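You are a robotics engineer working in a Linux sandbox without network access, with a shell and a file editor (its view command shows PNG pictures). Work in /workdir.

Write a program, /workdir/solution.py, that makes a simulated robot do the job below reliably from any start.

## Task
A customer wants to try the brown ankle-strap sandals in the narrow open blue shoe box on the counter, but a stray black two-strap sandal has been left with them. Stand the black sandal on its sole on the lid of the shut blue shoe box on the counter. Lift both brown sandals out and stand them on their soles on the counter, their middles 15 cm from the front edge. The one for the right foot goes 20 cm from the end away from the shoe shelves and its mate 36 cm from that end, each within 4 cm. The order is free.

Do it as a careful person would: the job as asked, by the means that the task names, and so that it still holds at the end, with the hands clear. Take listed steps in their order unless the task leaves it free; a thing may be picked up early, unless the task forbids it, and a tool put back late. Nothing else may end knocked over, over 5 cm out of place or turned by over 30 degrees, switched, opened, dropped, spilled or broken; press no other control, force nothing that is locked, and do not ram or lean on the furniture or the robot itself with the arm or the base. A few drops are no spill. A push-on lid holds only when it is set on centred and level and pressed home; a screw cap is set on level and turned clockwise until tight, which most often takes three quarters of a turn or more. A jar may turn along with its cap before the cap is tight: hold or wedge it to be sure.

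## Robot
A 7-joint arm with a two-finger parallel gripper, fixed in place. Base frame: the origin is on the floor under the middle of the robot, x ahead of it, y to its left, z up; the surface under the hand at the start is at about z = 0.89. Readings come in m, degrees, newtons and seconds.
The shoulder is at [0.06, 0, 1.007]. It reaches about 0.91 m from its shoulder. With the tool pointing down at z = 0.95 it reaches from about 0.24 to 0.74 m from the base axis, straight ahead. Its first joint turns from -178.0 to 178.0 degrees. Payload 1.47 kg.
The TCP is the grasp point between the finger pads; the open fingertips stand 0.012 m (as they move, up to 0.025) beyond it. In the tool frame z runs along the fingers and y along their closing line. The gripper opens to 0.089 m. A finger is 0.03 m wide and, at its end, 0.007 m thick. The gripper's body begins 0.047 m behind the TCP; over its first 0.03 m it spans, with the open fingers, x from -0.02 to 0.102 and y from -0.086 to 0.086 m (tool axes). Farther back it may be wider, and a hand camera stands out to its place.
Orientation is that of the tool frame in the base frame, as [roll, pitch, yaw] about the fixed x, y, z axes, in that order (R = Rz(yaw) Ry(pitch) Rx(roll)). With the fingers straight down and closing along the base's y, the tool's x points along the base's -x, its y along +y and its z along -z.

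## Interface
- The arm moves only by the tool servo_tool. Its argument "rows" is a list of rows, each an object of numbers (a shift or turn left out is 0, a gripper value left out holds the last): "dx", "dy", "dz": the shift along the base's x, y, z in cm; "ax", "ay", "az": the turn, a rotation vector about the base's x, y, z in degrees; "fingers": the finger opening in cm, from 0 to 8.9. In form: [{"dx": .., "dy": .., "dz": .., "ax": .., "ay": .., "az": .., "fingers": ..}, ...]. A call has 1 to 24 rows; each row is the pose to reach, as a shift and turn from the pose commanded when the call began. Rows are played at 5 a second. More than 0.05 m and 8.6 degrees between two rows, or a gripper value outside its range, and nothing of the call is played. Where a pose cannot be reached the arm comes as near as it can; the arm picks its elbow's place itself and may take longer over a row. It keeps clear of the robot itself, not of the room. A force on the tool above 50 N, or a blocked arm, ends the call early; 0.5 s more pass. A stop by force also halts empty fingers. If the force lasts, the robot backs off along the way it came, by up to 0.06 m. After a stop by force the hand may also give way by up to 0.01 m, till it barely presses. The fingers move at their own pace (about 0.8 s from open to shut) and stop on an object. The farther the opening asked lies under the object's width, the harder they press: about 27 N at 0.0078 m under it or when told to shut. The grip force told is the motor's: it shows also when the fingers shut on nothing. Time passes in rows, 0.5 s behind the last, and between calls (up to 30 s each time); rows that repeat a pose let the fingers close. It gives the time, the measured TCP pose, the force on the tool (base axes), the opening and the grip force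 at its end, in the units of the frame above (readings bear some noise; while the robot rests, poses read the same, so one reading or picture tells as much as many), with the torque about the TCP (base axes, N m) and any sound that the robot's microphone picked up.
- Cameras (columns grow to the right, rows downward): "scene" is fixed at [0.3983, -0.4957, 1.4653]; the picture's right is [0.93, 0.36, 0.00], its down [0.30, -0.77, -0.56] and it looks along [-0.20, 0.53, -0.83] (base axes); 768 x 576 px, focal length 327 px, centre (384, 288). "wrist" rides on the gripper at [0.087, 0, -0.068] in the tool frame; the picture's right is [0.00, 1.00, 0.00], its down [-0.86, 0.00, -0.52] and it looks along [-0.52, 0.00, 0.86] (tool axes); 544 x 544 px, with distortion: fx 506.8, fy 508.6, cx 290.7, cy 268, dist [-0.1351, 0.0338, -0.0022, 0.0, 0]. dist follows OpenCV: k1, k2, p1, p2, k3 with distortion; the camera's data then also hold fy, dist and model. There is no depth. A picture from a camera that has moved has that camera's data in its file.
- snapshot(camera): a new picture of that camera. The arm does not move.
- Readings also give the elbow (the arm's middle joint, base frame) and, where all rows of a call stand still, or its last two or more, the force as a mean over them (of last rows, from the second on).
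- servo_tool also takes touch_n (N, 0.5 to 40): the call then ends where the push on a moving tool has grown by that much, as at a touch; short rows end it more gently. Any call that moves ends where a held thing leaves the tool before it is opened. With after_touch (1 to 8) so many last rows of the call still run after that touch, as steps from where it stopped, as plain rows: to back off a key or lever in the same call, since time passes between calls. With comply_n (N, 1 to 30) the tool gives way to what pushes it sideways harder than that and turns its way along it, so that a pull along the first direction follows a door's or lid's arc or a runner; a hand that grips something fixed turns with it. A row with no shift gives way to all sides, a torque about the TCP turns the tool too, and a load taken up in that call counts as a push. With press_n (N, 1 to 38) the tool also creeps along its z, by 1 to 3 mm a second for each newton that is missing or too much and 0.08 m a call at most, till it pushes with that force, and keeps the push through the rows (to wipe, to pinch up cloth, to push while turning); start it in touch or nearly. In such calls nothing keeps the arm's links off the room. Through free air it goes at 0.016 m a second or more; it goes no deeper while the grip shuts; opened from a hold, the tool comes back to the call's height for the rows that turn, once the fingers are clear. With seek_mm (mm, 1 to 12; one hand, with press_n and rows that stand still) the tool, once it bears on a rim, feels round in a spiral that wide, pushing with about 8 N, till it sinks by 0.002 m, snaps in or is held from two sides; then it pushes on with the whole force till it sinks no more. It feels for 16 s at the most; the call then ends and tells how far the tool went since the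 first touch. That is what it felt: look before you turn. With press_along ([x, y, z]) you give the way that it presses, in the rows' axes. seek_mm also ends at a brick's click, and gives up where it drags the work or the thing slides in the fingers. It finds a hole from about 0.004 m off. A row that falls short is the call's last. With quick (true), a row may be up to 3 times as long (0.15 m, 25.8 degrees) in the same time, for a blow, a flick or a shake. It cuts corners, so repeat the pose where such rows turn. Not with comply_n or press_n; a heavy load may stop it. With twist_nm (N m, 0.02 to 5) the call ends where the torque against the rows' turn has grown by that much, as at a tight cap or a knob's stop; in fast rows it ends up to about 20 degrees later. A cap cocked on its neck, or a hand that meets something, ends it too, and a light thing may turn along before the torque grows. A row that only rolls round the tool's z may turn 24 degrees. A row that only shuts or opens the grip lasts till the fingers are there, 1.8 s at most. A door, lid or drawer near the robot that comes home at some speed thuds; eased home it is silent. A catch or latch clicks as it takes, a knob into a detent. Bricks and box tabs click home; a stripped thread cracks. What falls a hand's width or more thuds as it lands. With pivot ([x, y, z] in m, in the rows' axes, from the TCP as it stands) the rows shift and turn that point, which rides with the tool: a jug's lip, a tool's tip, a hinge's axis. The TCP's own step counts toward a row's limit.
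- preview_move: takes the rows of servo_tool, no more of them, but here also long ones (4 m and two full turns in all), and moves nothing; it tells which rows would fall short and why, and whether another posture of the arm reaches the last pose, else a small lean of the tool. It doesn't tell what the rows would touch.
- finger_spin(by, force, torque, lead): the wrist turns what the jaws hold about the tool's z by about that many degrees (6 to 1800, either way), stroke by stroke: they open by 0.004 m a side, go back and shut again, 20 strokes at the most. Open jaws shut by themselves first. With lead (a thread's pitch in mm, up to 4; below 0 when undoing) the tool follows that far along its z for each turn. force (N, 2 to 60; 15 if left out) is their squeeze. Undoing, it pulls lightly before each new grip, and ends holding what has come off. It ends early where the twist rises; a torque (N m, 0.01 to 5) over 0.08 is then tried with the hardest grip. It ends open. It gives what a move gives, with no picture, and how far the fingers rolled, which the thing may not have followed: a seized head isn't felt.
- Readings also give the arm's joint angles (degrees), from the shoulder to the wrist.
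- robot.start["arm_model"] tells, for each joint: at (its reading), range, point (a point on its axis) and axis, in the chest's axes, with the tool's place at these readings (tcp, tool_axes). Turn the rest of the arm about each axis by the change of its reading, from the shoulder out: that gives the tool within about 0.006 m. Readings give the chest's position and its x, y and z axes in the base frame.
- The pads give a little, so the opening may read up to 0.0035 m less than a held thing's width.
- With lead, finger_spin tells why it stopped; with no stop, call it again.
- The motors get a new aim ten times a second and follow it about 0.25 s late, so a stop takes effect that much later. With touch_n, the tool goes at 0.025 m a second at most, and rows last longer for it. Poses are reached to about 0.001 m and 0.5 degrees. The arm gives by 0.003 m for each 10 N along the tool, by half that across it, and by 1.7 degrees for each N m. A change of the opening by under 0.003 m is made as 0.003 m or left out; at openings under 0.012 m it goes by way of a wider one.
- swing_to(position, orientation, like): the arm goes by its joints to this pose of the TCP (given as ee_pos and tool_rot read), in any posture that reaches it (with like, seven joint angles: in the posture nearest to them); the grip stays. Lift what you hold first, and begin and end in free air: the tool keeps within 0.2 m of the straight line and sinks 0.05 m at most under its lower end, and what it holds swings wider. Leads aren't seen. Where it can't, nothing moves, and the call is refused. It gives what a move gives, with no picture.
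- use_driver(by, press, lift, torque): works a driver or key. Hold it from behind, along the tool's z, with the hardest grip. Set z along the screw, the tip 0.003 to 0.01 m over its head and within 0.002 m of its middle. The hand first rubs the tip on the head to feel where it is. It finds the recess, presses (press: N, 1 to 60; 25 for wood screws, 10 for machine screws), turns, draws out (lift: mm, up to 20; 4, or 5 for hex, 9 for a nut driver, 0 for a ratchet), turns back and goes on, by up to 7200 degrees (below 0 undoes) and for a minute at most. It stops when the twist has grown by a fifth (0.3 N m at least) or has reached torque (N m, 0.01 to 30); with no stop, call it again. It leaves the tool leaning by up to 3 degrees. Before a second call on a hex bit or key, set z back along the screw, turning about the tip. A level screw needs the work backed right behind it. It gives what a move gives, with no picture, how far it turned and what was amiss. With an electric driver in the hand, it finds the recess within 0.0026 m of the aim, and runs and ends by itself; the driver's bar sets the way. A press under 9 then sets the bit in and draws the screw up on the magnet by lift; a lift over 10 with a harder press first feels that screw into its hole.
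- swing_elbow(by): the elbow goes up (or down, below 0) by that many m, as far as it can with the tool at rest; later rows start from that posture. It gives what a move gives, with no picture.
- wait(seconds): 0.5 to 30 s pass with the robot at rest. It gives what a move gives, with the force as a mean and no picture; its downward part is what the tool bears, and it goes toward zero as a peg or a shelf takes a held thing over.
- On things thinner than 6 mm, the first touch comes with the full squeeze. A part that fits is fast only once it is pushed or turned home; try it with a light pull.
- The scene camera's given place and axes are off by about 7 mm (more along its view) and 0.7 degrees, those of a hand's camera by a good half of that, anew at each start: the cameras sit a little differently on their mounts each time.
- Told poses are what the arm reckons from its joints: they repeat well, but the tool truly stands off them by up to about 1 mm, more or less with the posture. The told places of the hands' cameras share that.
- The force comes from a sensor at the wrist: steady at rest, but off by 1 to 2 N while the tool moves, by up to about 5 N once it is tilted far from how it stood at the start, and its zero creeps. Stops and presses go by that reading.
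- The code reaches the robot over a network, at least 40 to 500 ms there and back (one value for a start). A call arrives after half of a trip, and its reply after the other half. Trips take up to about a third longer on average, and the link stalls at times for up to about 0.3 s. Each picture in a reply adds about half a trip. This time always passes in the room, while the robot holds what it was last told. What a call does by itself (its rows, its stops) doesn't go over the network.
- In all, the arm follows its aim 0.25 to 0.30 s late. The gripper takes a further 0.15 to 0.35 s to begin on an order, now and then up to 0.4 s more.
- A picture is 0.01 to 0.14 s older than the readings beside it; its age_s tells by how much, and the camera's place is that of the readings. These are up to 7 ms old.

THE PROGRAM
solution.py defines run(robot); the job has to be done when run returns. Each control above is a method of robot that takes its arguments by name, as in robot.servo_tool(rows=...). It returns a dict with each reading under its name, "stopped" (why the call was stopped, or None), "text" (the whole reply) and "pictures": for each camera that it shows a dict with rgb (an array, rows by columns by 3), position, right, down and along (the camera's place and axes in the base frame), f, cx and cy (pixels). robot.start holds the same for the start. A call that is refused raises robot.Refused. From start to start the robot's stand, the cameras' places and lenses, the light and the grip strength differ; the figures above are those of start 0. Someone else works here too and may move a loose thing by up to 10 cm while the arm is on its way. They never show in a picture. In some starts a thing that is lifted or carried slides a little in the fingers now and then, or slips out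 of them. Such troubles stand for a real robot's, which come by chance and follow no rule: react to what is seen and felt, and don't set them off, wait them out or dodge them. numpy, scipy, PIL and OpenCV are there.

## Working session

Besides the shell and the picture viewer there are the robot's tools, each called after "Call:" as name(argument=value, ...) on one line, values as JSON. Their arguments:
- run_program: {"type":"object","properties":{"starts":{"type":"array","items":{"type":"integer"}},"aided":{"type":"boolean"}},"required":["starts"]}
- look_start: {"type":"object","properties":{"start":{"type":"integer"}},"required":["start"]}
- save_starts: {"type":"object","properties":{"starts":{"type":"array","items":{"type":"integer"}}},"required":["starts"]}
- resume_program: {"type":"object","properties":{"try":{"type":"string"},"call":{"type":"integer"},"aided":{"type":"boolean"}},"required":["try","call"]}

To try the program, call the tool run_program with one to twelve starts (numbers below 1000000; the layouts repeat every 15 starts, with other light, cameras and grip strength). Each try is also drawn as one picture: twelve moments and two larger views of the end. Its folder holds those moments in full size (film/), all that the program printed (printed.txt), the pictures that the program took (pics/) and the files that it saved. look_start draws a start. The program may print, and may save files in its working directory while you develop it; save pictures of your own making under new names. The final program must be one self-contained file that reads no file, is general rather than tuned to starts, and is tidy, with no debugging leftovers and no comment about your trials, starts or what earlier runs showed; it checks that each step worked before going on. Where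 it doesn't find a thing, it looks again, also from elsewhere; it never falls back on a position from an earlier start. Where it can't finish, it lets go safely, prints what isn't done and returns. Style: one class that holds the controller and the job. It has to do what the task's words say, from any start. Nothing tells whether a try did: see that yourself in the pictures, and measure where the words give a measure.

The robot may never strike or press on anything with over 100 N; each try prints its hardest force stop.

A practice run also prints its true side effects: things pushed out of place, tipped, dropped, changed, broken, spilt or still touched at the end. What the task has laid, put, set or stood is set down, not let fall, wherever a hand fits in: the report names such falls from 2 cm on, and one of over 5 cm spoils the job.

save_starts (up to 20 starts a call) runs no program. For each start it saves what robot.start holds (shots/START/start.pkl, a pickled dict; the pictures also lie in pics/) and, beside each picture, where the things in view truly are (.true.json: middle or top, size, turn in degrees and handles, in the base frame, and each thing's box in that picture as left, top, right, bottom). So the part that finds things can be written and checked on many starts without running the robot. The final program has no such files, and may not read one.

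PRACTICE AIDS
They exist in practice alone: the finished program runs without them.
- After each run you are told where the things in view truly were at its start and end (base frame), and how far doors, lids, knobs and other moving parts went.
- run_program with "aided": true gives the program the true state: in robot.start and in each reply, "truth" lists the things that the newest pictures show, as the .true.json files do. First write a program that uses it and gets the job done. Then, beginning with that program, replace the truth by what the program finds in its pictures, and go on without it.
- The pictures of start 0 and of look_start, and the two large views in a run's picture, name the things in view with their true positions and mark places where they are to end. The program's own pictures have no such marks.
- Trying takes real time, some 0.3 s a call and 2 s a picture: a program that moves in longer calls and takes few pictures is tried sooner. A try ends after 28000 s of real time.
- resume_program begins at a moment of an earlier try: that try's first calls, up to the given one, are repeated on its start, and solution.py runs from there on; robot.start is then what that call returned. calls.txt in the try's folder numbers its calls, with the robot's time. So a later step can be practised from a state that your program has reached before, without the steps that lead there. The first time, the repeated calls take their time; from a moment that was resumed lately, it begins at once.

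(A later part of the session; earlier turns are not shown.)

```bash
cd /workdir; sed -n 1,420p sol.py
```

```text
"""Sort the sandals at the shoe counter.

The hand camera sorts its pixels by material, and models of the boxes and the sandals are fitted to
several such pictures. Each sandal is then looked at, gripped, carried and set down by touch, and
looked at again, until all three stand where they belong. Lengths are in m, poses are 4 x 4 matrices.
"""
from itertools import accumulate
from types import SimpleNamespace

import cv2
import numpy as np
from scipy.spatial.transform import Rotation

X, Y, Z = np.eye(3)
inv = np.linalg.inv

# The job and the counter, whose wood begins behind a metal trim.
TOP = 0.89
TRIM = 0.037
FROM_FRONT = 0.15
FROM_END = {"right": 0.20, "left": 0.36}
MATES = {"right": "left", "left": "right"}
DUTIES = {"black": "the black sandal on the lid of the shut box",
          "left": "the left brown sandal on the counter",
          "right": "the right brown sandal on the counter"}
MOST_TRIES = 6

# Boxes: length, width and height.
BOXES = {"open box": (0.300, 0.146, 0.100), "shut box": (0.307, 0.175, 0.098)}

# Sandals, for the left foot: x runs to the toe, y to the outer side and z up from the sole.
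# The outline gives the outer and the inner y in thousandths of the length, at x = -cos(0..180) / 2.
OUTLINE = np.array([(0, 43, 86, 106, 112, 122, 139, 154, 147, 120, 65, -4, -55),
                    (0, -52, -94, -109, -113, -98, -105, -147, -166, -156, -128, -70, -55)]) / 1000
# A strap has its x, width, outer and inner y, rear and front height and skew. The ankle ring has
# its x, half length, half width and height.
SANDALS = {
    "brown": dict(length=0.248, heel=0.013, sole=0.0085, border=0.001, waist=-0.012,
                  straps=[(0.060, 0.037, 0.0365, -0.040, 0.041, 0.033, 0.08)],
                  ring=(-0.078, 0.038, 0.028, 0.047)),
    "black": dict(length=0.236, heel=0.014, sole=0.0085, border=0.0015, waist=-0.036,
                  straps=[(0.0565, 0.0305, 0.035, -0.0385, 0.0385, 0.032, 0.06),
                          (0.0067, 0.033, 0.033, -0.025, 0.050, 0.043, 0.045)],
                  ring=None),
}

# Colours against the counter's wood, as (log brightness, log red/green, log green/blue):
# material, share, mean, spread and correlations.
COLOURS = [
    ("wood", 0.85, (-0.04, 0.00, 0.00), (0.19, 0.020, 0.039), (-0.49, -0.32, 0.53)),
    ("wood", 0.15, (-0.63, 0.05, 0.10), (0.27, 0.036, 0.060), (-0.80, -0.64, 0.74)),
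    ("carpet", 0.3, (-0.37, -0.05, -0.05), (0.16, 0.028, 0.033), (-0.23, -0.50, 0.10)),
    ("rust", 0.42, (-0.71, 0.38, 0.62), (0.21, 0.054, 0.150), (-0.75, -0.47, 0.73)),
    ("rust", 0.58, (-1.69, 0.63, 0.83), (0.31, 0.086, 0.205), (-0.74, 0.35, 0.15)),
    ("tan", 0.72, (-0.50, 0.25, 0.37), (0.19, 0.035, 0.096), (-0.67, -0.48, 0.72)),
    ("tan", 0.28, (-1.43, 0.41, 0.45), (0.42, 0.089, 0.140), (-0.77, -0.18, 0.62)),
    ("brown", 0.58, (-0.90, 0.11, -0.03), (0.32, 0.087, 0.109), (-0.84, -0.80, 0.95)),
    ("brown", 0.42, (-1.56, 0.25, 0.15), (0.29, 0.058, 0.091), (-0.23, 0.02, 0.75)),
    ("black", 1.0, (-1.31, -0.14, -0.32), (0.37, 0.036, 0.038), (-0.45, -0.29, 0.57)),
    ("blue", 0.48, (-0.45, -0.24, -0.48), (0.17, 0.020, 0.030), (0.07, 0.28, 0.44)),
    ("blue", 0.52, (-1.43, -0.14, -0.40), (0.30, 0.060, 0.087), (-0.18, 0.01, 0.83)),
    ("grey", 0.69, (-0.24, -0.16, -0.27), (0.28, 0.018, 0.024), (-0.44, -0.51, 0.42)),
    ("grey", 0.31, (-1.27, -0.09, -0.18), (0.50, 0.034, 0.046), (-0.53, -0.58, 0.64)),
    ("other", 1.0, (-1.00, 0.00, 0.00), (1.00, 0.600, 0.800), (0.00, 0.00, 0.00)),
]
# How much each material speaks for a part of a model. Those not named count -1.
PARTS = {
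    "counter": dict(wood=1),
    "card": dict(blue=1, black=0.3, rust=0, tan=0, brown=0, other=-0.5),
    "lining": dict(grey=0.4, rust=0.2, tan=0.2, brown=0.2, black=0, other=0, blue=-0.5),
    "brown bed": dict(rust=1, tan=0.2, brown=-0.3, other=0),
    "brown strap": dict(brown=1, rust=-0.4, tan=-0.2, black=-0.3, other=0),
    "brown edge": dict(wood=0.1, tan=0.1, brown=0, carpet=0, other=0, rust=-0.3),
    "brown sole": dict(brown=0.6, black=0.2, other=0),
    "black bed": dict(tan=1, rust=0.2, brown=-0.3, other=0),
    "black strap": dict(black=1, brown=-0.2, grey=-0.7, blue=-0.7, other=0),
    "black edge": dict(black=0.5, brown=0.2, grey=-0.2, carpet=0, other=0, tan=-0.5),
    "black sole": dict(black=0.6, brown=0, grey=-0.5, other=0),
}
VOTES = np.float32([[part.get(colour[0], -1) for colour in COLOURS] for part in PARTS.values()])

# Pictures are straightened onto a square of this size and focal length, in pixels.
SIZE, FOCAL = 600, 480.0
# Edges of an open finger that the camera sees: x, y from the pad and z, for both ends, in mm.
FINGER_EDGES = np.array([
    [(13.5, 0, 11.7), (-12.5, 0, 11.5)], [(-13.8, 0, 6.5), (-14.2, 0, -9.5)],
    [(15, 2, 12.2), (15, 7, 12.2)], [(15, 7.8, 10), (15, 8, 2)]]) / 1000
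# The hand's body, motor, camera, camera arm and wrist, as lowest and highest corners, in mm.
HAND = np.array([
    [(-36, -52, -160), (36, 52, -47)], [(-68, -18, -122), (-30, 18, -83)],
    [(78, -17, -98), (113, 17, -64)], [(30, -12, -130), (90, 12, -88)],
    [(-44, -58, -320), (44, 44, -160)]]) / 1000
OPEN = 0.089

CRUISE = TOP + 0.24  # height from which the empty hand may swing
STAND_OFF = 0.10  # length of the straight approach to a grasp
CELL = 0.004  # grid of the counter's map
AHEAD, ASIDE = (70, 40, 10, -20, -50, -80), (-110, -140, 100, 130)  # directions to look in, in degrees


def unit(vector):
    return np.asarray(vector, float) / np.linalg.norm(vector)


def outward(point):
    """The level direction from the robot's axis to a point."""
    return unit(point * (1, 1, 0))


def frame(origin=(0, 0, 0), turn=(0, 0, 0)):
    """The pose, or stack of poses, with this origin and rotation vector."""
    origin, turn = np.broadcast_arrays(np.array(origin, float), np.array(turn, float))
    pose = np.zeros(origin.shape[:-1] + (4, 4))
    pose[..., :3, :3] = Rotation.from_rotvec(turn.copy()).as_matrix()
    pose[..., :3, 3] = origin
    pose[..., 3, 3] = 1
    return pose


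def aimed(origin, z, y):
    """The pose with this z axis and a y axis as near to y as can be."""
    z, x = unit(z), unit(np.cross(y, z))
    return np.vstack([np.c_[x, np.cross(z, x), z, origin], [0, 0, 0, 1]])


def apply(pose, points):
    return points @ pose[:3, :3].T + pose[:3, 3]


def change(start, end):
    """The shift and the rotation vector that lead from one pose to another."""
    return end[:3, 3] - start[:3, 3], Rotation.from_matrix(end[:3, :3] @ start[:3, :3].T).as_rotvec()


def apart(start, end):
    """The distance and the angle, in degrees, between two poses."""
    shift, turn = change(start, end)
    return np.linalg.norm(shift), np.degrees(np.linalg.norm(turn))


def near(start, end, distance, degrees):
    return bool(np.all(np.array(apart(start, end)) <= (distance, degrees)))


def between(start, end, step, degrees):
    """Evenly spaced poses on the straight way, without the start."""
    shift, turn = change(start, end)
    count = int(max(np.array(apart(start, end)) / (step, degrees))) + 1
    share = np.arange(1, count + 1)[:, None] / count
    return list(frame(start[:3, 3] + share * shift, share * turn) @ frame(-start[:3, 3]) @ start)


def raised(pose, height):
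    return frame(Z * max(0, height - pose[2, 3])) @ pose


class SandalJob:
    def __init__(self, robot):
        self.robot = robot
        self.random = np.random.default_rng(0)
        self.state = robot.start
        self.arm = self.read_arm(robot.start)
        self.mount = inv(self.tool) @ self.camera_of(robot.start["pictures"]["wrist"])
        self.mount_error = np.eye(4)
        self.wood = None
        self.counter = self.inward = None
        self.held = self.hold = None
        self.things = {name: self.new_box(name) for name in BOXES}
        self.things.update(black=self.new_sandal("black", "black", 1),
                           left=self.new_sandal("left", "brown", 1),
                           right=self.new_sandal("right", "brown", -1))
        ticks = np.arange(-0.95, 0.95, CELL)
        self.cells = np.stack(np.broadcast_arrays(ticks[None], ticks[:, None], TOP), -1)
        self.taken = np.zeros(self.cells.shape[:2], bool)
        self.clutter = np.zeros((0, 3))

    # ---------------------------------------------------------------- models

    @staticmethod
    def read_arm(start):
        """The arm's joints in the base frame, with limits that keep off the stops and off a straight elbow."""
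        model = start["arm_model"]
        chest = aimed(start["chest position"], start["chest axes"][2], start["chest axes"][1])
        low, high = np.radians(np.array(model["range"]) + (6, -6)).T
        low[3] = np.radians(20)
        return SimpleNamespace(rest=np.radians(model["at"]), low=low, high=high,
                               points=apply(chest, np.array(model["point"])),
                               axes=np.array([chest[:3, :3] @ unit(axis) for axis in model["axis"]]),
                               tool=chest @ aimed(model["tcp"], model["tool_axes"][2], model["tool_axes"][1]))

    @staticmethod
    def mesh(patches, side=1):
        """Cut (part, grid of points, seen from both sides) patches into small flat pieces."""
        quads, parts, both = [], [], []
        for part, grid, two_sided in patches:
            corners = np.stack([grid[:-1, :-1], grid[1:, :-1], grid[1:, 1:], grid[:-1, 1:]], 2)
            quads.append(corners.reshape(-1, 4, 3)[:, ::side] * (1, side, 1))
            parts += [list(PARTS).index(part)] * len(quads[-1])
            both += [two_sided] * len(quads[-1])
        quads = np.vstack(quads).astype(np.float32)
        areas = np.cross(quads[:, 2] - quads[:, 0], quads[:, 3] - quads[:, 1]) / 2
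        return SimpleNamespace(quads=quads, points=quads.mean(1), areas=areas,
                               parts=np.array(parts), both=np.array(both))

    @staticmethod
    def sheet(first, last, step):
        """The grid of points that spans two lines of points."""
        count = int(np.ceil(np.linalg.norm(last - first, axis=1).max() / step)) + 1
        return np.linspace(first, last, count, axis=1)

    def box_patches(self, name, step):
        length, width, height = BOXES[name]
        corners = np.array([(1, -1, 0), (1, 1, 0), (-1, 1, 0), (-1, -1, 0)]) * (length / 2, width / 2, 0)
        outer = np.vstack([self.sheet(corners[[i - 1]], corners[[i]], step)[0] for i in range(4)])
        inner = outer * (1 - 0.004 / length, 1 - 0.004 / width, 1)
        floor = self.sheet(*[self.sheet(corners[[a]], corners[[b]], step)[0] for a, b in ((3, 0), (2, 1))], step)
        rim, band = height * Z, (height - 0.012) * Z
        patches = [("card", self.sheet(outer, outer + rim, step))]
        if name == "shut box":
            patches += [("card", floor + rim)]
        else:
            patches += [("card", self.sheet(outer + rim, inner + rim, step)),
                        ("card", self.sheet(inner + rim, inner + band, step)),
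                        ("lining", self.sheet(inner + band, inner, step)), ("lining", floor + 0.002 * Z)]
        return [(part, grid, False) for part, grid in patches]

    def sandal_patches(self, kind, step):
        shape = SANDALS[kind]
        even = np.linspace(0, 1, int(shape["length"] / step))
        along = 0.65 * (even - 0.5) - 0.175 * np.cos(np.pi * even)
        phase = np.arccos(np.clip(-2 * along, -1, 1)) / np.pi
        outer, inner = [np.c_[along, np.interp(phase, np.linspace(0, 1, len(y)), y), 0 * along] * shape["length"]
                        for y in OUTLINE]
        top = np.interp(along, (-0.25, 0.1), (shape["heel"], shape["sole"]))[:, None] * Z
        inset = np.minimum(shape["border"], (outer - inner) / 2) * Y
        shorter = (1 - 2 * shape["border"] / shape["length"], 1, 1)
        bed = (inner + inset + top) * shorter, (outer - inset + top) * shorter
        rings = [np.vstack([a, b[::-1]]) for a, b in ((inner, outer), (inner + top, outer + top), bed)]
        patches = [(kind + " bed", self.sheet(*bed, step), False),
                   (kind + " sole", self.sheet(outer, inner, step), False),
                   (kind + " edge", self.sheet(*rings[:2], step), False),
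                   (kind + " edge", self.sheet(*rings[1:], step), False)]
        bands = []
        arc = np.linspace(0, np.pi, int(0.12 / step))
        for x, width, y_out, y_in, rear, front, skew in shape["straps"]:
            y = (y_out + y_in) / 2 + (y_out - y_in) / 2 * np.sign(np.cos(arc)) * abs(np.cos(arc)) ** 0.85
            rise = abs(np.sin(arc)) ** 0.85
            bands.append([np.c_[x + end * width - skew * y, y, shape["sole"] + (height - shape["sole"]) * rise]
                          for end, height in ((-0.5, rear), (0.5, front))])
        if shape["ring"]:
            x, half_length, half_width, height = shape["ring"]
            arc = np.linspace(0, 2 * np.pi, int(0.22 / step))
            ring = np.c_[x + half_length * np.cos(arc), half_width * np.sin(arc), height + 0 * arc]
            bands.append([ring - 0.0045 * Z, ring + 0.0045 * Z])
            for y in (half_width, -half_width):
                post = np.linspace((x + 0.0115, y, 0.012), (x - 0.0055, y, height), int(0.04 / step) + 1)
                bands.append([post - 0.0055 * X, post + 0.0055 * X])
        return patches + [(kind + " strap", self.sheet(*band, step), True) for band in bands]

    def new_box(self, name):
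        fine, medium, coarse = [self.mesh(self.box_patches(name, step)) for step in (0.007, 0.011, 0.025)]
        return SimpleNamespace(name=name, kind="box", fine=fine, coarse=coarse, pose=None, lost_at=None,
                               corners=np.unique(medium.quads.reshape(-1, 3), axis=0))

    def new_sandal(self, name, kind, side):
        """A sandal for the left foot (side 1) or the right foot (side -1)."""
        fine, coarse = [self.mesh(self.sandal_patches(kind, step), side) for step in (0.004, 0.011)]
        for x, width, *_ in SANDALS[kind]["straps"]:
            covered = (abs(coarse.points[:, 0] - x) < width / 2) & (coarse.parts == list(PARTS).index(kind + " bed"))
            coarse.areas[covered] = 0
        halves = [fine.quads[end * fine.points[:, 0] > 0].reshape(-1, 3) for end in (1, -1)]
        return SimpleNamespace(name=name, kind=kind, side=side, fine=fine, coarse=coarse, pose=None, lost_at=None,
                               corners=np.unique(coarse.quads.reshape(-1, 3), axis=0),
                               blocks=np.array([(half.min(0), half.max(0)) for half in halves]))

    @staticmethod
    def fingertip(opening):
        """How far the fingers stand out beyond the TCP."""
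        return np.interp(opening, (0.02, 0.04, 0.06, 0.075, OPEN), (0.025, 0.024, 0.021, 0.0174, 0.0123))

    def fingers(self, opening):
        """Both fingers as blocks: tip, middle and knuckle."""
        pad, tip = opening / 2, self.fingertip(opening)
        blocks = np.array([[(-0.015, pad, tip - 0.012), (0.015, pad + 0.0075, tip)],
                           [(-0.015, pad, tip - 0.038), (0.015, pad + 0.018, tip - 0.012)],
                           [(-0.017, pad, -0.075), (0.017, pad + 0.04, tip - 0.038)]])
        return np.vstack([blocks, np.sort(blocks * (1, -1, 1), axis=1)])

    # ---------------------------------------------------------------- pictures

    @property
    def tool(self):
        turn = Rotation.from_euler("xyz", self.state["tool_rot"], degrees=True)
        return frame(self.state["ee_pos"], turn.as_rotvec())

    @staticmethod
    def camera_of(picture):
        return aimed(picture["position"], picture["along"], picture["down"])

    def snapshot(self):
        """A straightened picture of the hand camera, with the fingers marked as hiding the room."""
        picture = self.robot.snapshot(camera="wrist")["pictures"]["wrist"]
        lens = np.array([[picture["f"], 0, picture["cx"]], [0, picture["fy"], picture["cy"]], [0, 0, 1]])
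        ideal = np.array([[FOCAL, 0, SIZE / 2], [0, FOCAL, SIZE / 2], [0, 0, 1]])
        source = cv2.initUndistortRectifyMap(lens, np.array(picture["dist"], float), None, ideal,
                                             (SIZE, SIZE), cv2.CV_32FC1)
        rgb = cv2.GaussianBlur(picture["rgb"].astype(np.float32), (0, 0), 0.8)
        depth = cv2.remap(np.full(rgb.shape[:2], 9, np.float32), *source, cv2.INTER_NEAREST)
        view = SimpleNamespace(camera=self.camera_of(picture) @ self.mount_error, tool=self.tool, scores=None,
                               rgb=cv2.remap(rgb, *source, cv2.INTER_LINEAR, borderMode=cv2.BORDER_REPLICATE))
        for block in self.fingers(self.state["grip_width"]):
            corners = np.stack(np.meshgrid(*block.T), -1).reshape(-1, 3)
            pixels = self.project(view, apply(view.tool, corners))[0]
            cv2.fillConvexPoly(depth, cv2.convexHull(pixels.astype(np.int32)), 0)
        view.depth = cv2.erode(depth, np.ones((9, 9)), borderValue=0)
        return view

    @staticmethod
    def project(view, points):
        """The pixels and the depths of points."""
        local = apply(inv(view.camera), points).astype(np.float32)
        depth = np.maximum(local[..., 2], 0.01)
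        return local[..., :2] / depth[..., None] * FOCAL + SIZE / 2, depth

    @staticmethod
    def sample(image, pixels):
        pixels = np.asarray(pixels, np.float32)
        return cv2.remap(image, np.atleast_2d(pixels[..., 0]), np.atleast_2d(pixels[..., 1]),
                         cv2.INTER_LINEAR).reshape(pixels.shape[:-1])

    def maximise(self, score, spread, rounds, count):
        """The offset from zero with the best score, by the cross-entropy method."""
        mean, covariance = np.zeros(len(spread)), np.diag(np.square(spread))
        for _ in range(rounds):
            trials = self.random.multivariate_normal(mean, covariance, count, method="eigh")
            trials[0] = mean
            best = trials[np.argsort(-score(trials))[:count // 6]] - mean
            covariance = 0.35 * covariance + 0.65 * best.T @ best / len(best)
            mean = mean + best.mean(0)
        return mean

    def calibrate(self, views):
        """Find how the camera sits on its mount from the outline of the dark, open fingers."""
        image = np.log(np.max([view.rgb.mean(2) for view in views], 0) + 20)
        ends = np.vstack([(FINGER_EDGES + Y * OPEN / 2) * (1, side, 1) for side in (1, -1)])
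        points = np.linspace(ends[:, 0], ends[:, 1], 12)[1:-1].reshape(-1, 3)
        inside = np.sign(points) * Y * (OPEN / 2 + 0.003) - 0.005 * Z
        further = points + np.tile(ends[:, 1] - ends[:, 0], (10, 1)) / 100
        view = views[0]
        here, there, inside = [self.project(view, apply(view.tool, p))[0] for p in (points, further, inside)]
        normal = (there - here)[:, ::-1] * (-1, 1)
        normal *= np.sign(np.sum(normal * (here - inside), 1))[:, None] / np.hypot(*normal.T)[:, None]
        local = np.c_[apply(inv(view.camera) @ view.tool, points), np.ones(len(points))]
        error, spread = np.zeros(6), np.array([0.003] * 3 + [0.005] * 3)
        for blur in (8, 3, 1):
            soft = cv2.GaussianBlur(image, (0, 0), blur)

            def score(trials):
                trials = trials + error
                seen = local @ inv(frame(trials[:, :3], trials[:, 3:])).transpose(0, 2, 1)
                pixels = seen[..., :2] / seen[..., 2:3] * FOCAL + SIZE / 2
                step = self.sample(soft, pixels + blur * normal) - self.sample(soft, pixels - blur * normal)
                return step.mean(1) - 0.003 * np.sum((trials / spread) ** 2, 1)

            error = error + self.maximise(score, spread * blur / 8, 25, 120)
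        error = frame(error[:3], error[3:])
        self.mount_error = self.mount_error @ error
        for view in views:
            view.camera = view.camera @ error

    def tones(self, rgb):
        red, green, blue = np.moveaxis(np.log((rgb + 3) / (self.wood + 3)), -1, 0)
        return np.stack([(red + green + blue) / 3, red - green, green - blue], -1)

    def measure_wood(self, views):
        """The counter is the warmest large area in sight; its colour tells the light."""
        pixels = np.vstack([view.rgb[::4, ::4][view.depth[::4, ::4] > 0] for view in views])
        warmth = pixels[:, 0] - pixels[:, 2]
        low, high = np.percentile(warmth, (88, 95))
        self.wood = np.median(pixels[(warmth >= low) & (warmth <= high)], 0)
        for _ in range(3):
            self.wood = np.median(pixels[(abs(self.tones(pixels)) < (0.5, 0.05, 0.09)).all(1)], 0)

    def scores(self, view):
        """For each part of the models, a picture of how well each pixel suits it."""
        if view.scores is None:
            tones = self.tones(view.rgb).reshape(-1, 3).T
            chances = []
            for _, share, mean, spread, (a, b, c) in COLOURS:
                covariance = np.array([[1, a, b], [a, 1, c], [b, c, 1]]) * np.outer(spread, spread)
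                whiten = inv(np.linalg.cholesky(covariance)).astype(np.float32)
                off = np.square(whiten @ (tones - np.float32(mean)[:, None])).sum(0)
                chances.append(share * np.linalg.det(whiten) / np.square(np.square(1 + off / 5)))
            view.scores = (VOTES @ np.array(chances) / sum(chances)).reshape(-1, SIZE, SIZE)
        return view.scores

    def render(self, view, thing, pose):
        """The depth picture of a thing."""
        mesh, image = thing.fine, np.full((SIZE, SIZE), 9, np.float32)
        facing = np.sum((apply(inv(pose), view.camera[:3, 3]) - mesh.points) * mesh.areas, 1) > 0
        pixels, depths = self.project(view, apply(pose, mesh.quads[facing | mesh.both]))
        keep = (depths.min(1) > 0.02) & (abs(pixels.mean(1) - SIZE / 2).max(1) < 0.6 * SIZE)
        corners, depths = np.round(pixels[keep] * 16).astype(np.int32), depths[keep].mean(1)
        for i in np.argsort(-depths):
            cv2.fillConvexPoly(image, corners[i], float(depths[i]), shift=4)
        return image

    def known(self, but=None):
        return [thing for name, thing in self.things.items() if thing.pose is not None and name != but]

    def clear_sight(self, view, name):
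        """How far each pixel sees past the other things. Pixels of other sandals are spoken for."""
        depth = view.depth
        for other in self.known(but=name):
            image = self.render(view, other, other.pose)
            depth = np.minimum(depth, image) if other.kind == "box" else depth * (image > 8)
        return depth

    # ---------------------------------------------------------------- fitting
```

```bash
cd /workdir; sed -n 420,760p sol.py
```

```text
    def match(self, mesh, poses, views, sights, shown=None):
        """For each pose, the pixels that speak for it less those against it, and the most there could be."""
        total, most = np.zeros(len(poses)), np.zeros(len(poses))
        for i, (view, sight) in enumerate(zip(views, sights)):
            keep = slice(None) if shown is None else shown[i]
            points, areas, parts = mesh.points[keep], mesh.areas[keep], mesh.parts[keep]
            if len(points) == 0:
                continue
            local = (inv(view.camera) @ poses).astype(np.float32)
            x, y, depth = np.moveaxis(local[:, :3, :3] @ points.T + local[:, :3, 3:], 1, 0)
            facing = inv(local)[:, :3, 3] @ areas.T - np.sum(points * areas, 1)
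            scale = FOCAL / np.maximum(depth, 0.02)
            column, row = [np.clip(value * scale + SIZE / 2, 0, SIZE - 1) for value in (x, y)]
            pixels = np.maximum(facing, -facing * mesh.both[keep]) * scale * scale * scale / FOCAL
            pixels *= (depth > 0.02) & (depth < cv2.remap(sight, column, row, cv2.INTER_NEAREST) + 0.008)
            votes = cv2.remap(self.scores(view).reshape(-1, SIZE), column, row + np.float32(parts * SIZE),
                              cv2.INTER_LINEAR)
            total += np.sum(pixels * votes, 1)
            most += pixels @ VOTES.max(1)[parts]
        return total, most

    def unhidden(self, thing, pose, views):
        """For each view, the pieces of a thing that it doesn't hide itself."""
        shown = []
        for view in views:
            pixels, depths = self.project(view, apply(pose, thing.fine.points))
            nearest = cv2.dilate(self.render(view, thing, pose), np.ones((3, 3)))
            shown.append(depths < self.sample(nearest, pixels) + 0.004)
        return shown

    def judge(self, thing, pose, views, sights):
        """The fit at a pose, with its score in pixels and as a share of a perfect score."""
        total, most = self.match(thing.fine, pose[None], views, sights, self.unhidden(thing, pose, views))
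        quality = total[0] / (most[0] + 500)
        return SimpleNamespace(thing=thing, pose=pose, score=total[0], quality=quality,
                               good=total[0] > 4000 and quality > (0.25 if thing.kind == "box" else 0.4))

    def improve(self, thing, mesh, pose, views, sights, size):
        """Climb to the best pose within about size of this one. What is held turns about the closing line."""
        if thing is self.held:
            pivot, spread = self.tool, (1, 0.15, 1, 2, 25, 2)
        else:
            pivot, spread = pose, (1, 1, 0, 0, 0, 7) if thing.kind == "box" else (1, 1, 1, 22, 9, 9)
        shown = self.unhidden(thing, pose, views) if mesh is thing.fine else None

        def moved(trials):
            return pivot @ frame(trials[..., :3], trials[..., 3:]) @ inv(pivot) @ pose

        return moved(self.maximise(lambda trials: self.match(mesh, moved(trials), views, sights, shown)[0],
                                   size * np.array(spread), 13, 60))

    def refine(self, thing, pose, views, sights):
        """The best fit near a pose."""
        for _ in range(5):
            before, pose = pose, self.improve(thing, thing.fine, pose, views, sights, 0.004)
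            if near(before, pose, 0.003, 2.5):
                break
        return self.judge(thing, self.improve(thing, thing.fine, pose, views, sights, 0.0015), views, sights)

    def guesses(self, thing, view, sight, count):
        """Likely poses on the counter that put some piece of the thing on some pixel of that piece's colour."""
        mesh = thing.coarse
        used = np.isin(np.arange(len(PARTS)), mesh.parts)[:, None, None]
        found = np.argwhere(used & (self.scores(view)[:, ::3, ::3] > 0.5) & (sight[::3, ::3] > 0))
        if len(found) < 20:
            return np.zeros((0, 4, 4))
        parts, rows, columns = self.random.choice(found, count).T
        pieces = np.zeros(count, int)
        for part in np.unique(parts):
            pieces[parts == part] = self.random.choice(np.flatnonzero(mesh.parts == part), np.sum(parts == part))
        poses, support = frame(turn=self.random.uniform(0, 2 * np.pi, (count, 1)) * Z), 0
        if thing.kind != "box":
            roll = self.random.choice((0, 0, 1, -1, 2), count) * np.pi / 2 + self.random.normal(0, 0.15, count)
            pitch = self.random.normal(0, 1, count) * self.random.choice((0.03, 0.3), count)
            poses = poses @ frame(turn=pitch[:, None] * Y) @ frame(turn=roll[:, None] * X)
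            support = self.random.choice((0, 0, 0.05, 0.1), count)
        offsets = np.einsum("nij,nj->ni", poses[:, :3, :3], mesh.points[pieces])
        heights = TOP + support - (poses[:, 2, :3] @ thing.corners.T).min(1) + offsets[:, 2]
        rays = np.c_[3 * columns - SIZE / 2, 3 * rows - SIZE / 2, np.full(count, FOCAL)] @ view.camera[:3, :3].T
        eye = view.camera[:3, 3]
        poses[:, :3, 3] = eye + rays * ((heights - eye[2]) / np.minimum(rays[:, 2], -1))[:, None] - offsets
        return poses[self.on_counter(poses[:, :3, 3], -0.03)]

    def search(self, thing, views, sights):
        """The best fit of a thing anywhere in these views, or None."""
        count = (2000 if thing.kind == "box" else 15000) // len(views)
        poses = np.vstack([self.guesses(thing, view, sight, count) for view, sight in zip(views, sights)])
        if len(poses) == 0:
            return None
        totals = np.concatenate([self.match(thing.coarse, batch, views, sights)[0]
                                 for batch in np.array_split(poses, len(poses) // 300 + 1)])
        seeds, most = [], 4 if thing.kind == "box" else 12
        for pose in poses[np.argsort(-totals)[:300]]:
            if len(seeds) < most and not any(near(pose, seed, 0.04, 30) for seed in seeds):
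                seeds.append(pose)
        rough = [self.improve(thing, thing.coarse, seed, views, sights, 0.012) for seed in seeds]
        rough += [] if thing.pose is None else [thing.pose]
        rough.sort(key=lambda pose: -self.judge(thing, pose, views, sights).score)
        return max((self.refine(thing, pose, views, sights) for pose in rough[:2]), key=lambda fit: fit.score)

    def recognise(self, name, views):
        """Find a thing in these views and note its pose. A sandal's outline tells which foot it is for."""
        for _ in range(2):
            thing, sights = self.things[name], [self.clear_sight(view, name) for view in views]
            fit = self.search(thing, views, sights)
            if fit is None or not fit.good:
                return False
            if thing.kind != "box":
                mate = self.things[MATES[name]] if name in MATES else self.new_sandal(name, thing.kind, -thing.side)
                mirrored = self.refine(mate, fit.pose, views, sights)
                fit = mirrored if mirrored.score > 1.04 * fit.score else fit
            thing.pose = None
            self.things[fit.thing.name], fit.thing.pose = fit.thing, fit.pose
            if fit.thing.name == name:
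                return True
        return False

    # ---------------------------------------------------------------- the counter

    def top_view(self, views, sights, part):
        """For each cell of the counter's plane, whether it was seen and whether it looked like this part."""
        seen, alike = False, False
        for view, sight in zip(views, sights):
            pixels, depths = self.project(view, self.cells)
            visible = self.sample(cv2.erode(sight, np.ones((7, 7))), pixels) > depths + 0.01
            votes = self.sample(self.scores(view)[list(PARTS).index(part)], pixels)
            seen, alike = seen | visible, alike | (visible & (votes > 0.2))
        return seen, alike

    @staticmethod
    def without_specks(mask):
        return cv2.morphologyEx(mask.astype(np.uint8), cv2.MORPH_OPEN, np.ones((4, 4))) > 0

    def find_counter(self, views):
        """Put the counter's frame on the front corner that is in reach, with y pointing to the back.

        The far end, at the shoe shelves, is out of reach, so this is the end that the job measures from.
        """
        sights = [view.depth for view in views]
        seen, wood = self.top_view(views, sights, "counter")
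        card, wood = self.top_view(views, sights, "card")[1], self.without_specks(wood)
        points = self.cells[wood]
        if len(points) < 2000:
            return False
        longest, edge = 0, None
        for pose in frame(TOP * Z, np.radians(np.arange(0, 360, 0.5))[:, None] * Z):
            depths = points @ pose[:3, 1]
            front = np.percentile(depths, 0.2)
            length = np.sum(depths < front + 2 * CELL)
            if front > 0.05 and length > longest:
                longest, edge = length, pose @ frame((front - CELL - TRIM) * Y)
        if edge is None:
            return False
        along, depth, _ = np.moveaxis(apply(inv(edge), self.cells), -1, 0)
        strip = (depth > TRIM + 0.02) & (depth < 0.25)
        for inward in (1, -1):
            end = np.percentile(inward * along[wood], 0.2) - CELL
            inside, outside = [strip & (abs(inward * along - end - offset) < 0.015) for offset in (0.025, -0.025)]
            if np.sum(wood & inside) > 0.7 * inside.sum() and np.sum(seen & ~card & outside) > 0.5 * outside.sum():
                self.counter, self.inward = edge @ frame(inward * end * X), inward
                return True
        return False

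    def on_counter(self, points, margin):
        local = apply(inv(self.counter), points)
        return (local[..., 0] * self.inward > margin) & (local[..., 1] > margin)

    def note_clutter(self, views):
        """Whatever is neither bare wood nor a known thing is something else that lies on the counter."""
        seen, wood = self.top_view(views, [self.clear_sight(view, None) for view in views], "counter")
        self.taken = np.where(seen, ~wood, self.taken) & self.on_counter(self.cells, TRIM + 0.01)
        self.clutter = self.cells[::2, ::2][self.without_specks(self.taken)[::2, ::2]] + 0.025 * Z

    # ---------------------------------------------------------------- the arm

    def move(self, poses, opening=None, **options):
        """Take the tool through closely spaced poses. True if it got to the last."""
        for first in range(0, len(poses), 24):
            part, rows = poses[first:first + 24], []
            for pose in part:
                shift, turn = change(self.tool, pose)
                rows.append(dict(zip(("dx", "dy", "dz", "ax", "ay", "az"), np.r_[100 * shift, np.degrees(turn)].tolist())))
            if opening is not None:
                rows[0]["fingers"] = 100 * opening
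            self.state = self.robot.servo_tool(rows=rows, **options)
            if self.state["stopped"] or not near(self.tool, part[-1], 0.006, 3):
                return False
        return True

    def move_by_way_of(self, corners, step=0.04, **options):
        """Take the tool on straight lines through these poses."""
        corners = [self.tool, *corners]
        return self.move([pose for start, end in zip(corners, corners[1:]) for pose in between(start, end, step, 7)],
                         **options)

    def feel_toward(self, pose):
        """Go slowly toward a pose, and stop at a touch."""
        self.move_by_way_of([pose], step=0.005, touch_n=4)

    def set_fingers(self, opening):
        self.move([self.tool], opening)

    def rise(self):
        """Take the empty hand up above everything and open it."""
        if self.tool[2, 3] < CRUISE - 0.01 and not self.move_by_way_of([raised(self.tool, CRUISE)]):
            self.move_by_way_of([frame(-0.08 * outward(self.tool[:3, 3])) @ raised(self.tool, CRUISE)])
        if self.state["grip_width"] < OPEN - 0.004:
            self.set_fingers(OPEN)

    def swing(self, pose, joints):
        """Take the empty hand to a pose in free air, in this posture."""
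        self.rise()
        angles = Rotation.from_matrix(pose[:3, :3]).as_euler("xyz", degrees=True)
        try:
            self.state = self.robot.swing_to(position=pose[:3, 3].tolist(), orientation=angles.tolist(),
                                             like=np.degrees(joints).tolist())
        except self.robot.Refused:
            return False
        return near(self.tool, pose, 0.01, 4)

    def solve(self, pose, joints):
        """Joint angles near the given ones that reach a pose with room to spare, or None."""
        arm = self.arm
        middle, half = (arm.high + arm.low) / 2, (arm.high - arm.low) / 2
        for step in range(40):
            turns = frame(turn=arm.axes * (joints - arm.rest)[:, None])
            turns[:, :3, 3] = arm.points - np.einsum("nij,nj->ni", turns[:, :3, :3], arm.points)
            chain = np.array(list(accumulate(turns, np.matmul)))
            tool = chain[-1] @ arm.tool
            shift, turn = change(tool, pose)
            error = np.r_[shift, 0.3 * turn]
            if step > 4 and np.linalg.norm(error) < 0.001:
                return joints
            axes = np.einsum("nij,nj->ni", chain[:, :3, :3], arm.axes)
            points = np.einsum("nij,nj->ni", chain[:, :3, :3], arm.points) + chain[:, :3, 3]
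            jacobian = np.r_[np.cross(axes, tool[:3, 3] - points).T, 0.3 * axes.T]
            inverse = jacobian.T @ inv(jacobian @ jacobian.T + 1e-4 * np.eye(6))
            ease = -0.15 * ((joints - middle) / half) ** 3 - 0.1 * joints * (np.arange(7) == 2)
            move = inverse @ error + (step < 25) * (ease - inverse @ jacobian @ ease)
            joints = np.clip(joints + move / max(1, abs(move).max() / 0.4), arm.low, arm.high)
        return None

    def can_follow(self, poses, joints):
        """Whether the arm gets through these poses from this posture without a jump."""
        for pose in poses:
            before, joints = joints, self.solve(pose, joints)
            if joints is None or abs(joints - before).max() > 1.2:
                return False
        return True

    def posture(self, poses):
        """Joint angles at the first pose, with the elbow up, from which the arm gets through the others."""
        azimuth = np.arctan2(poses[0][1, 3], poses[0][0, 3])
        for wrist in ((0, 70, 0), (0, 70, 120), (0, 70, -120), (90, 50, -90), (-90, 50, 90)):
            joints = self.solve(poses[0], np.r_[azimuth, np.radians((0, 0, 80, *wrist))])
            if joints is not None and abs(joints[2]) < 1.2 and self.can_follow(poses[1:], joints):
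                return joints
        return None

    # ---------------------------------------------------------------- looking

    def look(self, target, along, distance):
        """A view of a point in this direction and from this distance, or None if the arm can't get there."""
        camera = aimed(target - distance * unit(along), along, -outward(target))
        pose = raised(camera @ inv(self.mount), CRUISE)
        joints = self.posture([pose])
        return self.snapshot() if joints is not None and self.swing(pose, joints) else None

    def sweep(self, azimuths):
        """Views from high up in these directions. Once the counter is known, only those that show it."""
        views = []
        for azimuth in np.radians(azimuths):
            way = np.array([np.cos(azimuth), np.sin(azimuth), 0])
            if self.counter is None or self.on_counter(0.6 * way, -0.1):
                views.append(self.look(0.6 * way + TOP * Z, 0.25 * way - Z, 0.54))
        return [view for view in views if view]

    def look_round(self, pose):
        """Close views of a thing at this pose: from one side, from above and from the other side."""
        target, across = pose[:3, 3] + 0.02 * Z, unit(np.cross(Z, pose[:3, 0]))
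        views = []
        for lean in (-0.5, 0, 0.5):
            tried = (self.look(target, lean * across + tilt * outward(target) - Z, 0.36) for tilt in (0, 0.3, 0.6, -0.3))
            views.append(next(filter(None, tried), None))
        return [view for view in views if view]

    def survey(self):
        """Learn the camera's mount and the light, and find the counter and both boxes."""
        views = self.sweep(AHEAD)
        if not views:
            return False
        self.calibrate(views)
        self.measure_wood(views)
        for more in ((), ASIDE, np.add(AHEAD, 15)):
            views += self.sweep(more)
            if self.find_counter(views) and all([self.recognise(name, views) for name in reversed(BOXES)]):
                return True
        return False

    def locate(self, name):
        """Find a thing from close by: where it was last, else in the open box, else anywhere on the counter."""
        thing = self.things[name]
        expected = next(pose for pose in (thing.pose, thing.lost_at, self.things["open box"].pose) if pose is not None)
        for wide in (AHEAD, np.add(AHEAD, 15), ()):
            views = self.look_round(expected)
            around = [other.name for other in self.known(but=name) if near(other.pose, expected, 0.125, 180)]
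            for other in around * bool(views):
                self.recognise(other, views)
            if views and self.recognise(name, views):
                if name in MATES and self.things[MATES[name]].pose is None:
                    self.recognise(MATES[name], views)
                if near(self.things[name].pose, expected, 0.13, 180):
                    self.note_clutter(views)
                    return True
            elif not ((views := self.sweep(wide)) and self.recognise(name, views)):
                continue
            expected = self.things[name].pose
        self.things[name].pose = None
        return False

    def still_there(self, sandal):
        """Whether a picture from here shows the sandal where it is believed to be."""
        view = self.snapshot()
        sights = [self.clear_sight(view, sandal.name)]
        old, new = self.judge(sandal, sandal.pose, [view], sights), self.refine(sandal, sandal.pose, [view], sights)
        return old.good and (old.score > 0.85 * new.score or near(old.pose, new.pose, 0.007, 10))

    # ---------------------------------------------------------------- planning

    @staticmethod
    def distance(blocks, pose, points):
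        """The least distance from blocks at a pose to these points."""
        local = apply(inv(pose), points).astype(np.float32).T.copy()
        blocks = blocks.astype(np.float32)[..., None]
        outside = np.maximum(np.maximum(blocks[:, 0] - local, local - blocks[:, 1]), 0)
        return np.sqrt(np.square(outside).sum(1).min(initial=1))

    def clearance(self, blocks, pose, points, level=TOP):
        """The least distance from blocks at a pose to these points and down to a level."""
        lowest = (blocks * pose[2, :3]).min(1).sum(1).min() + pose[2, 3]
```

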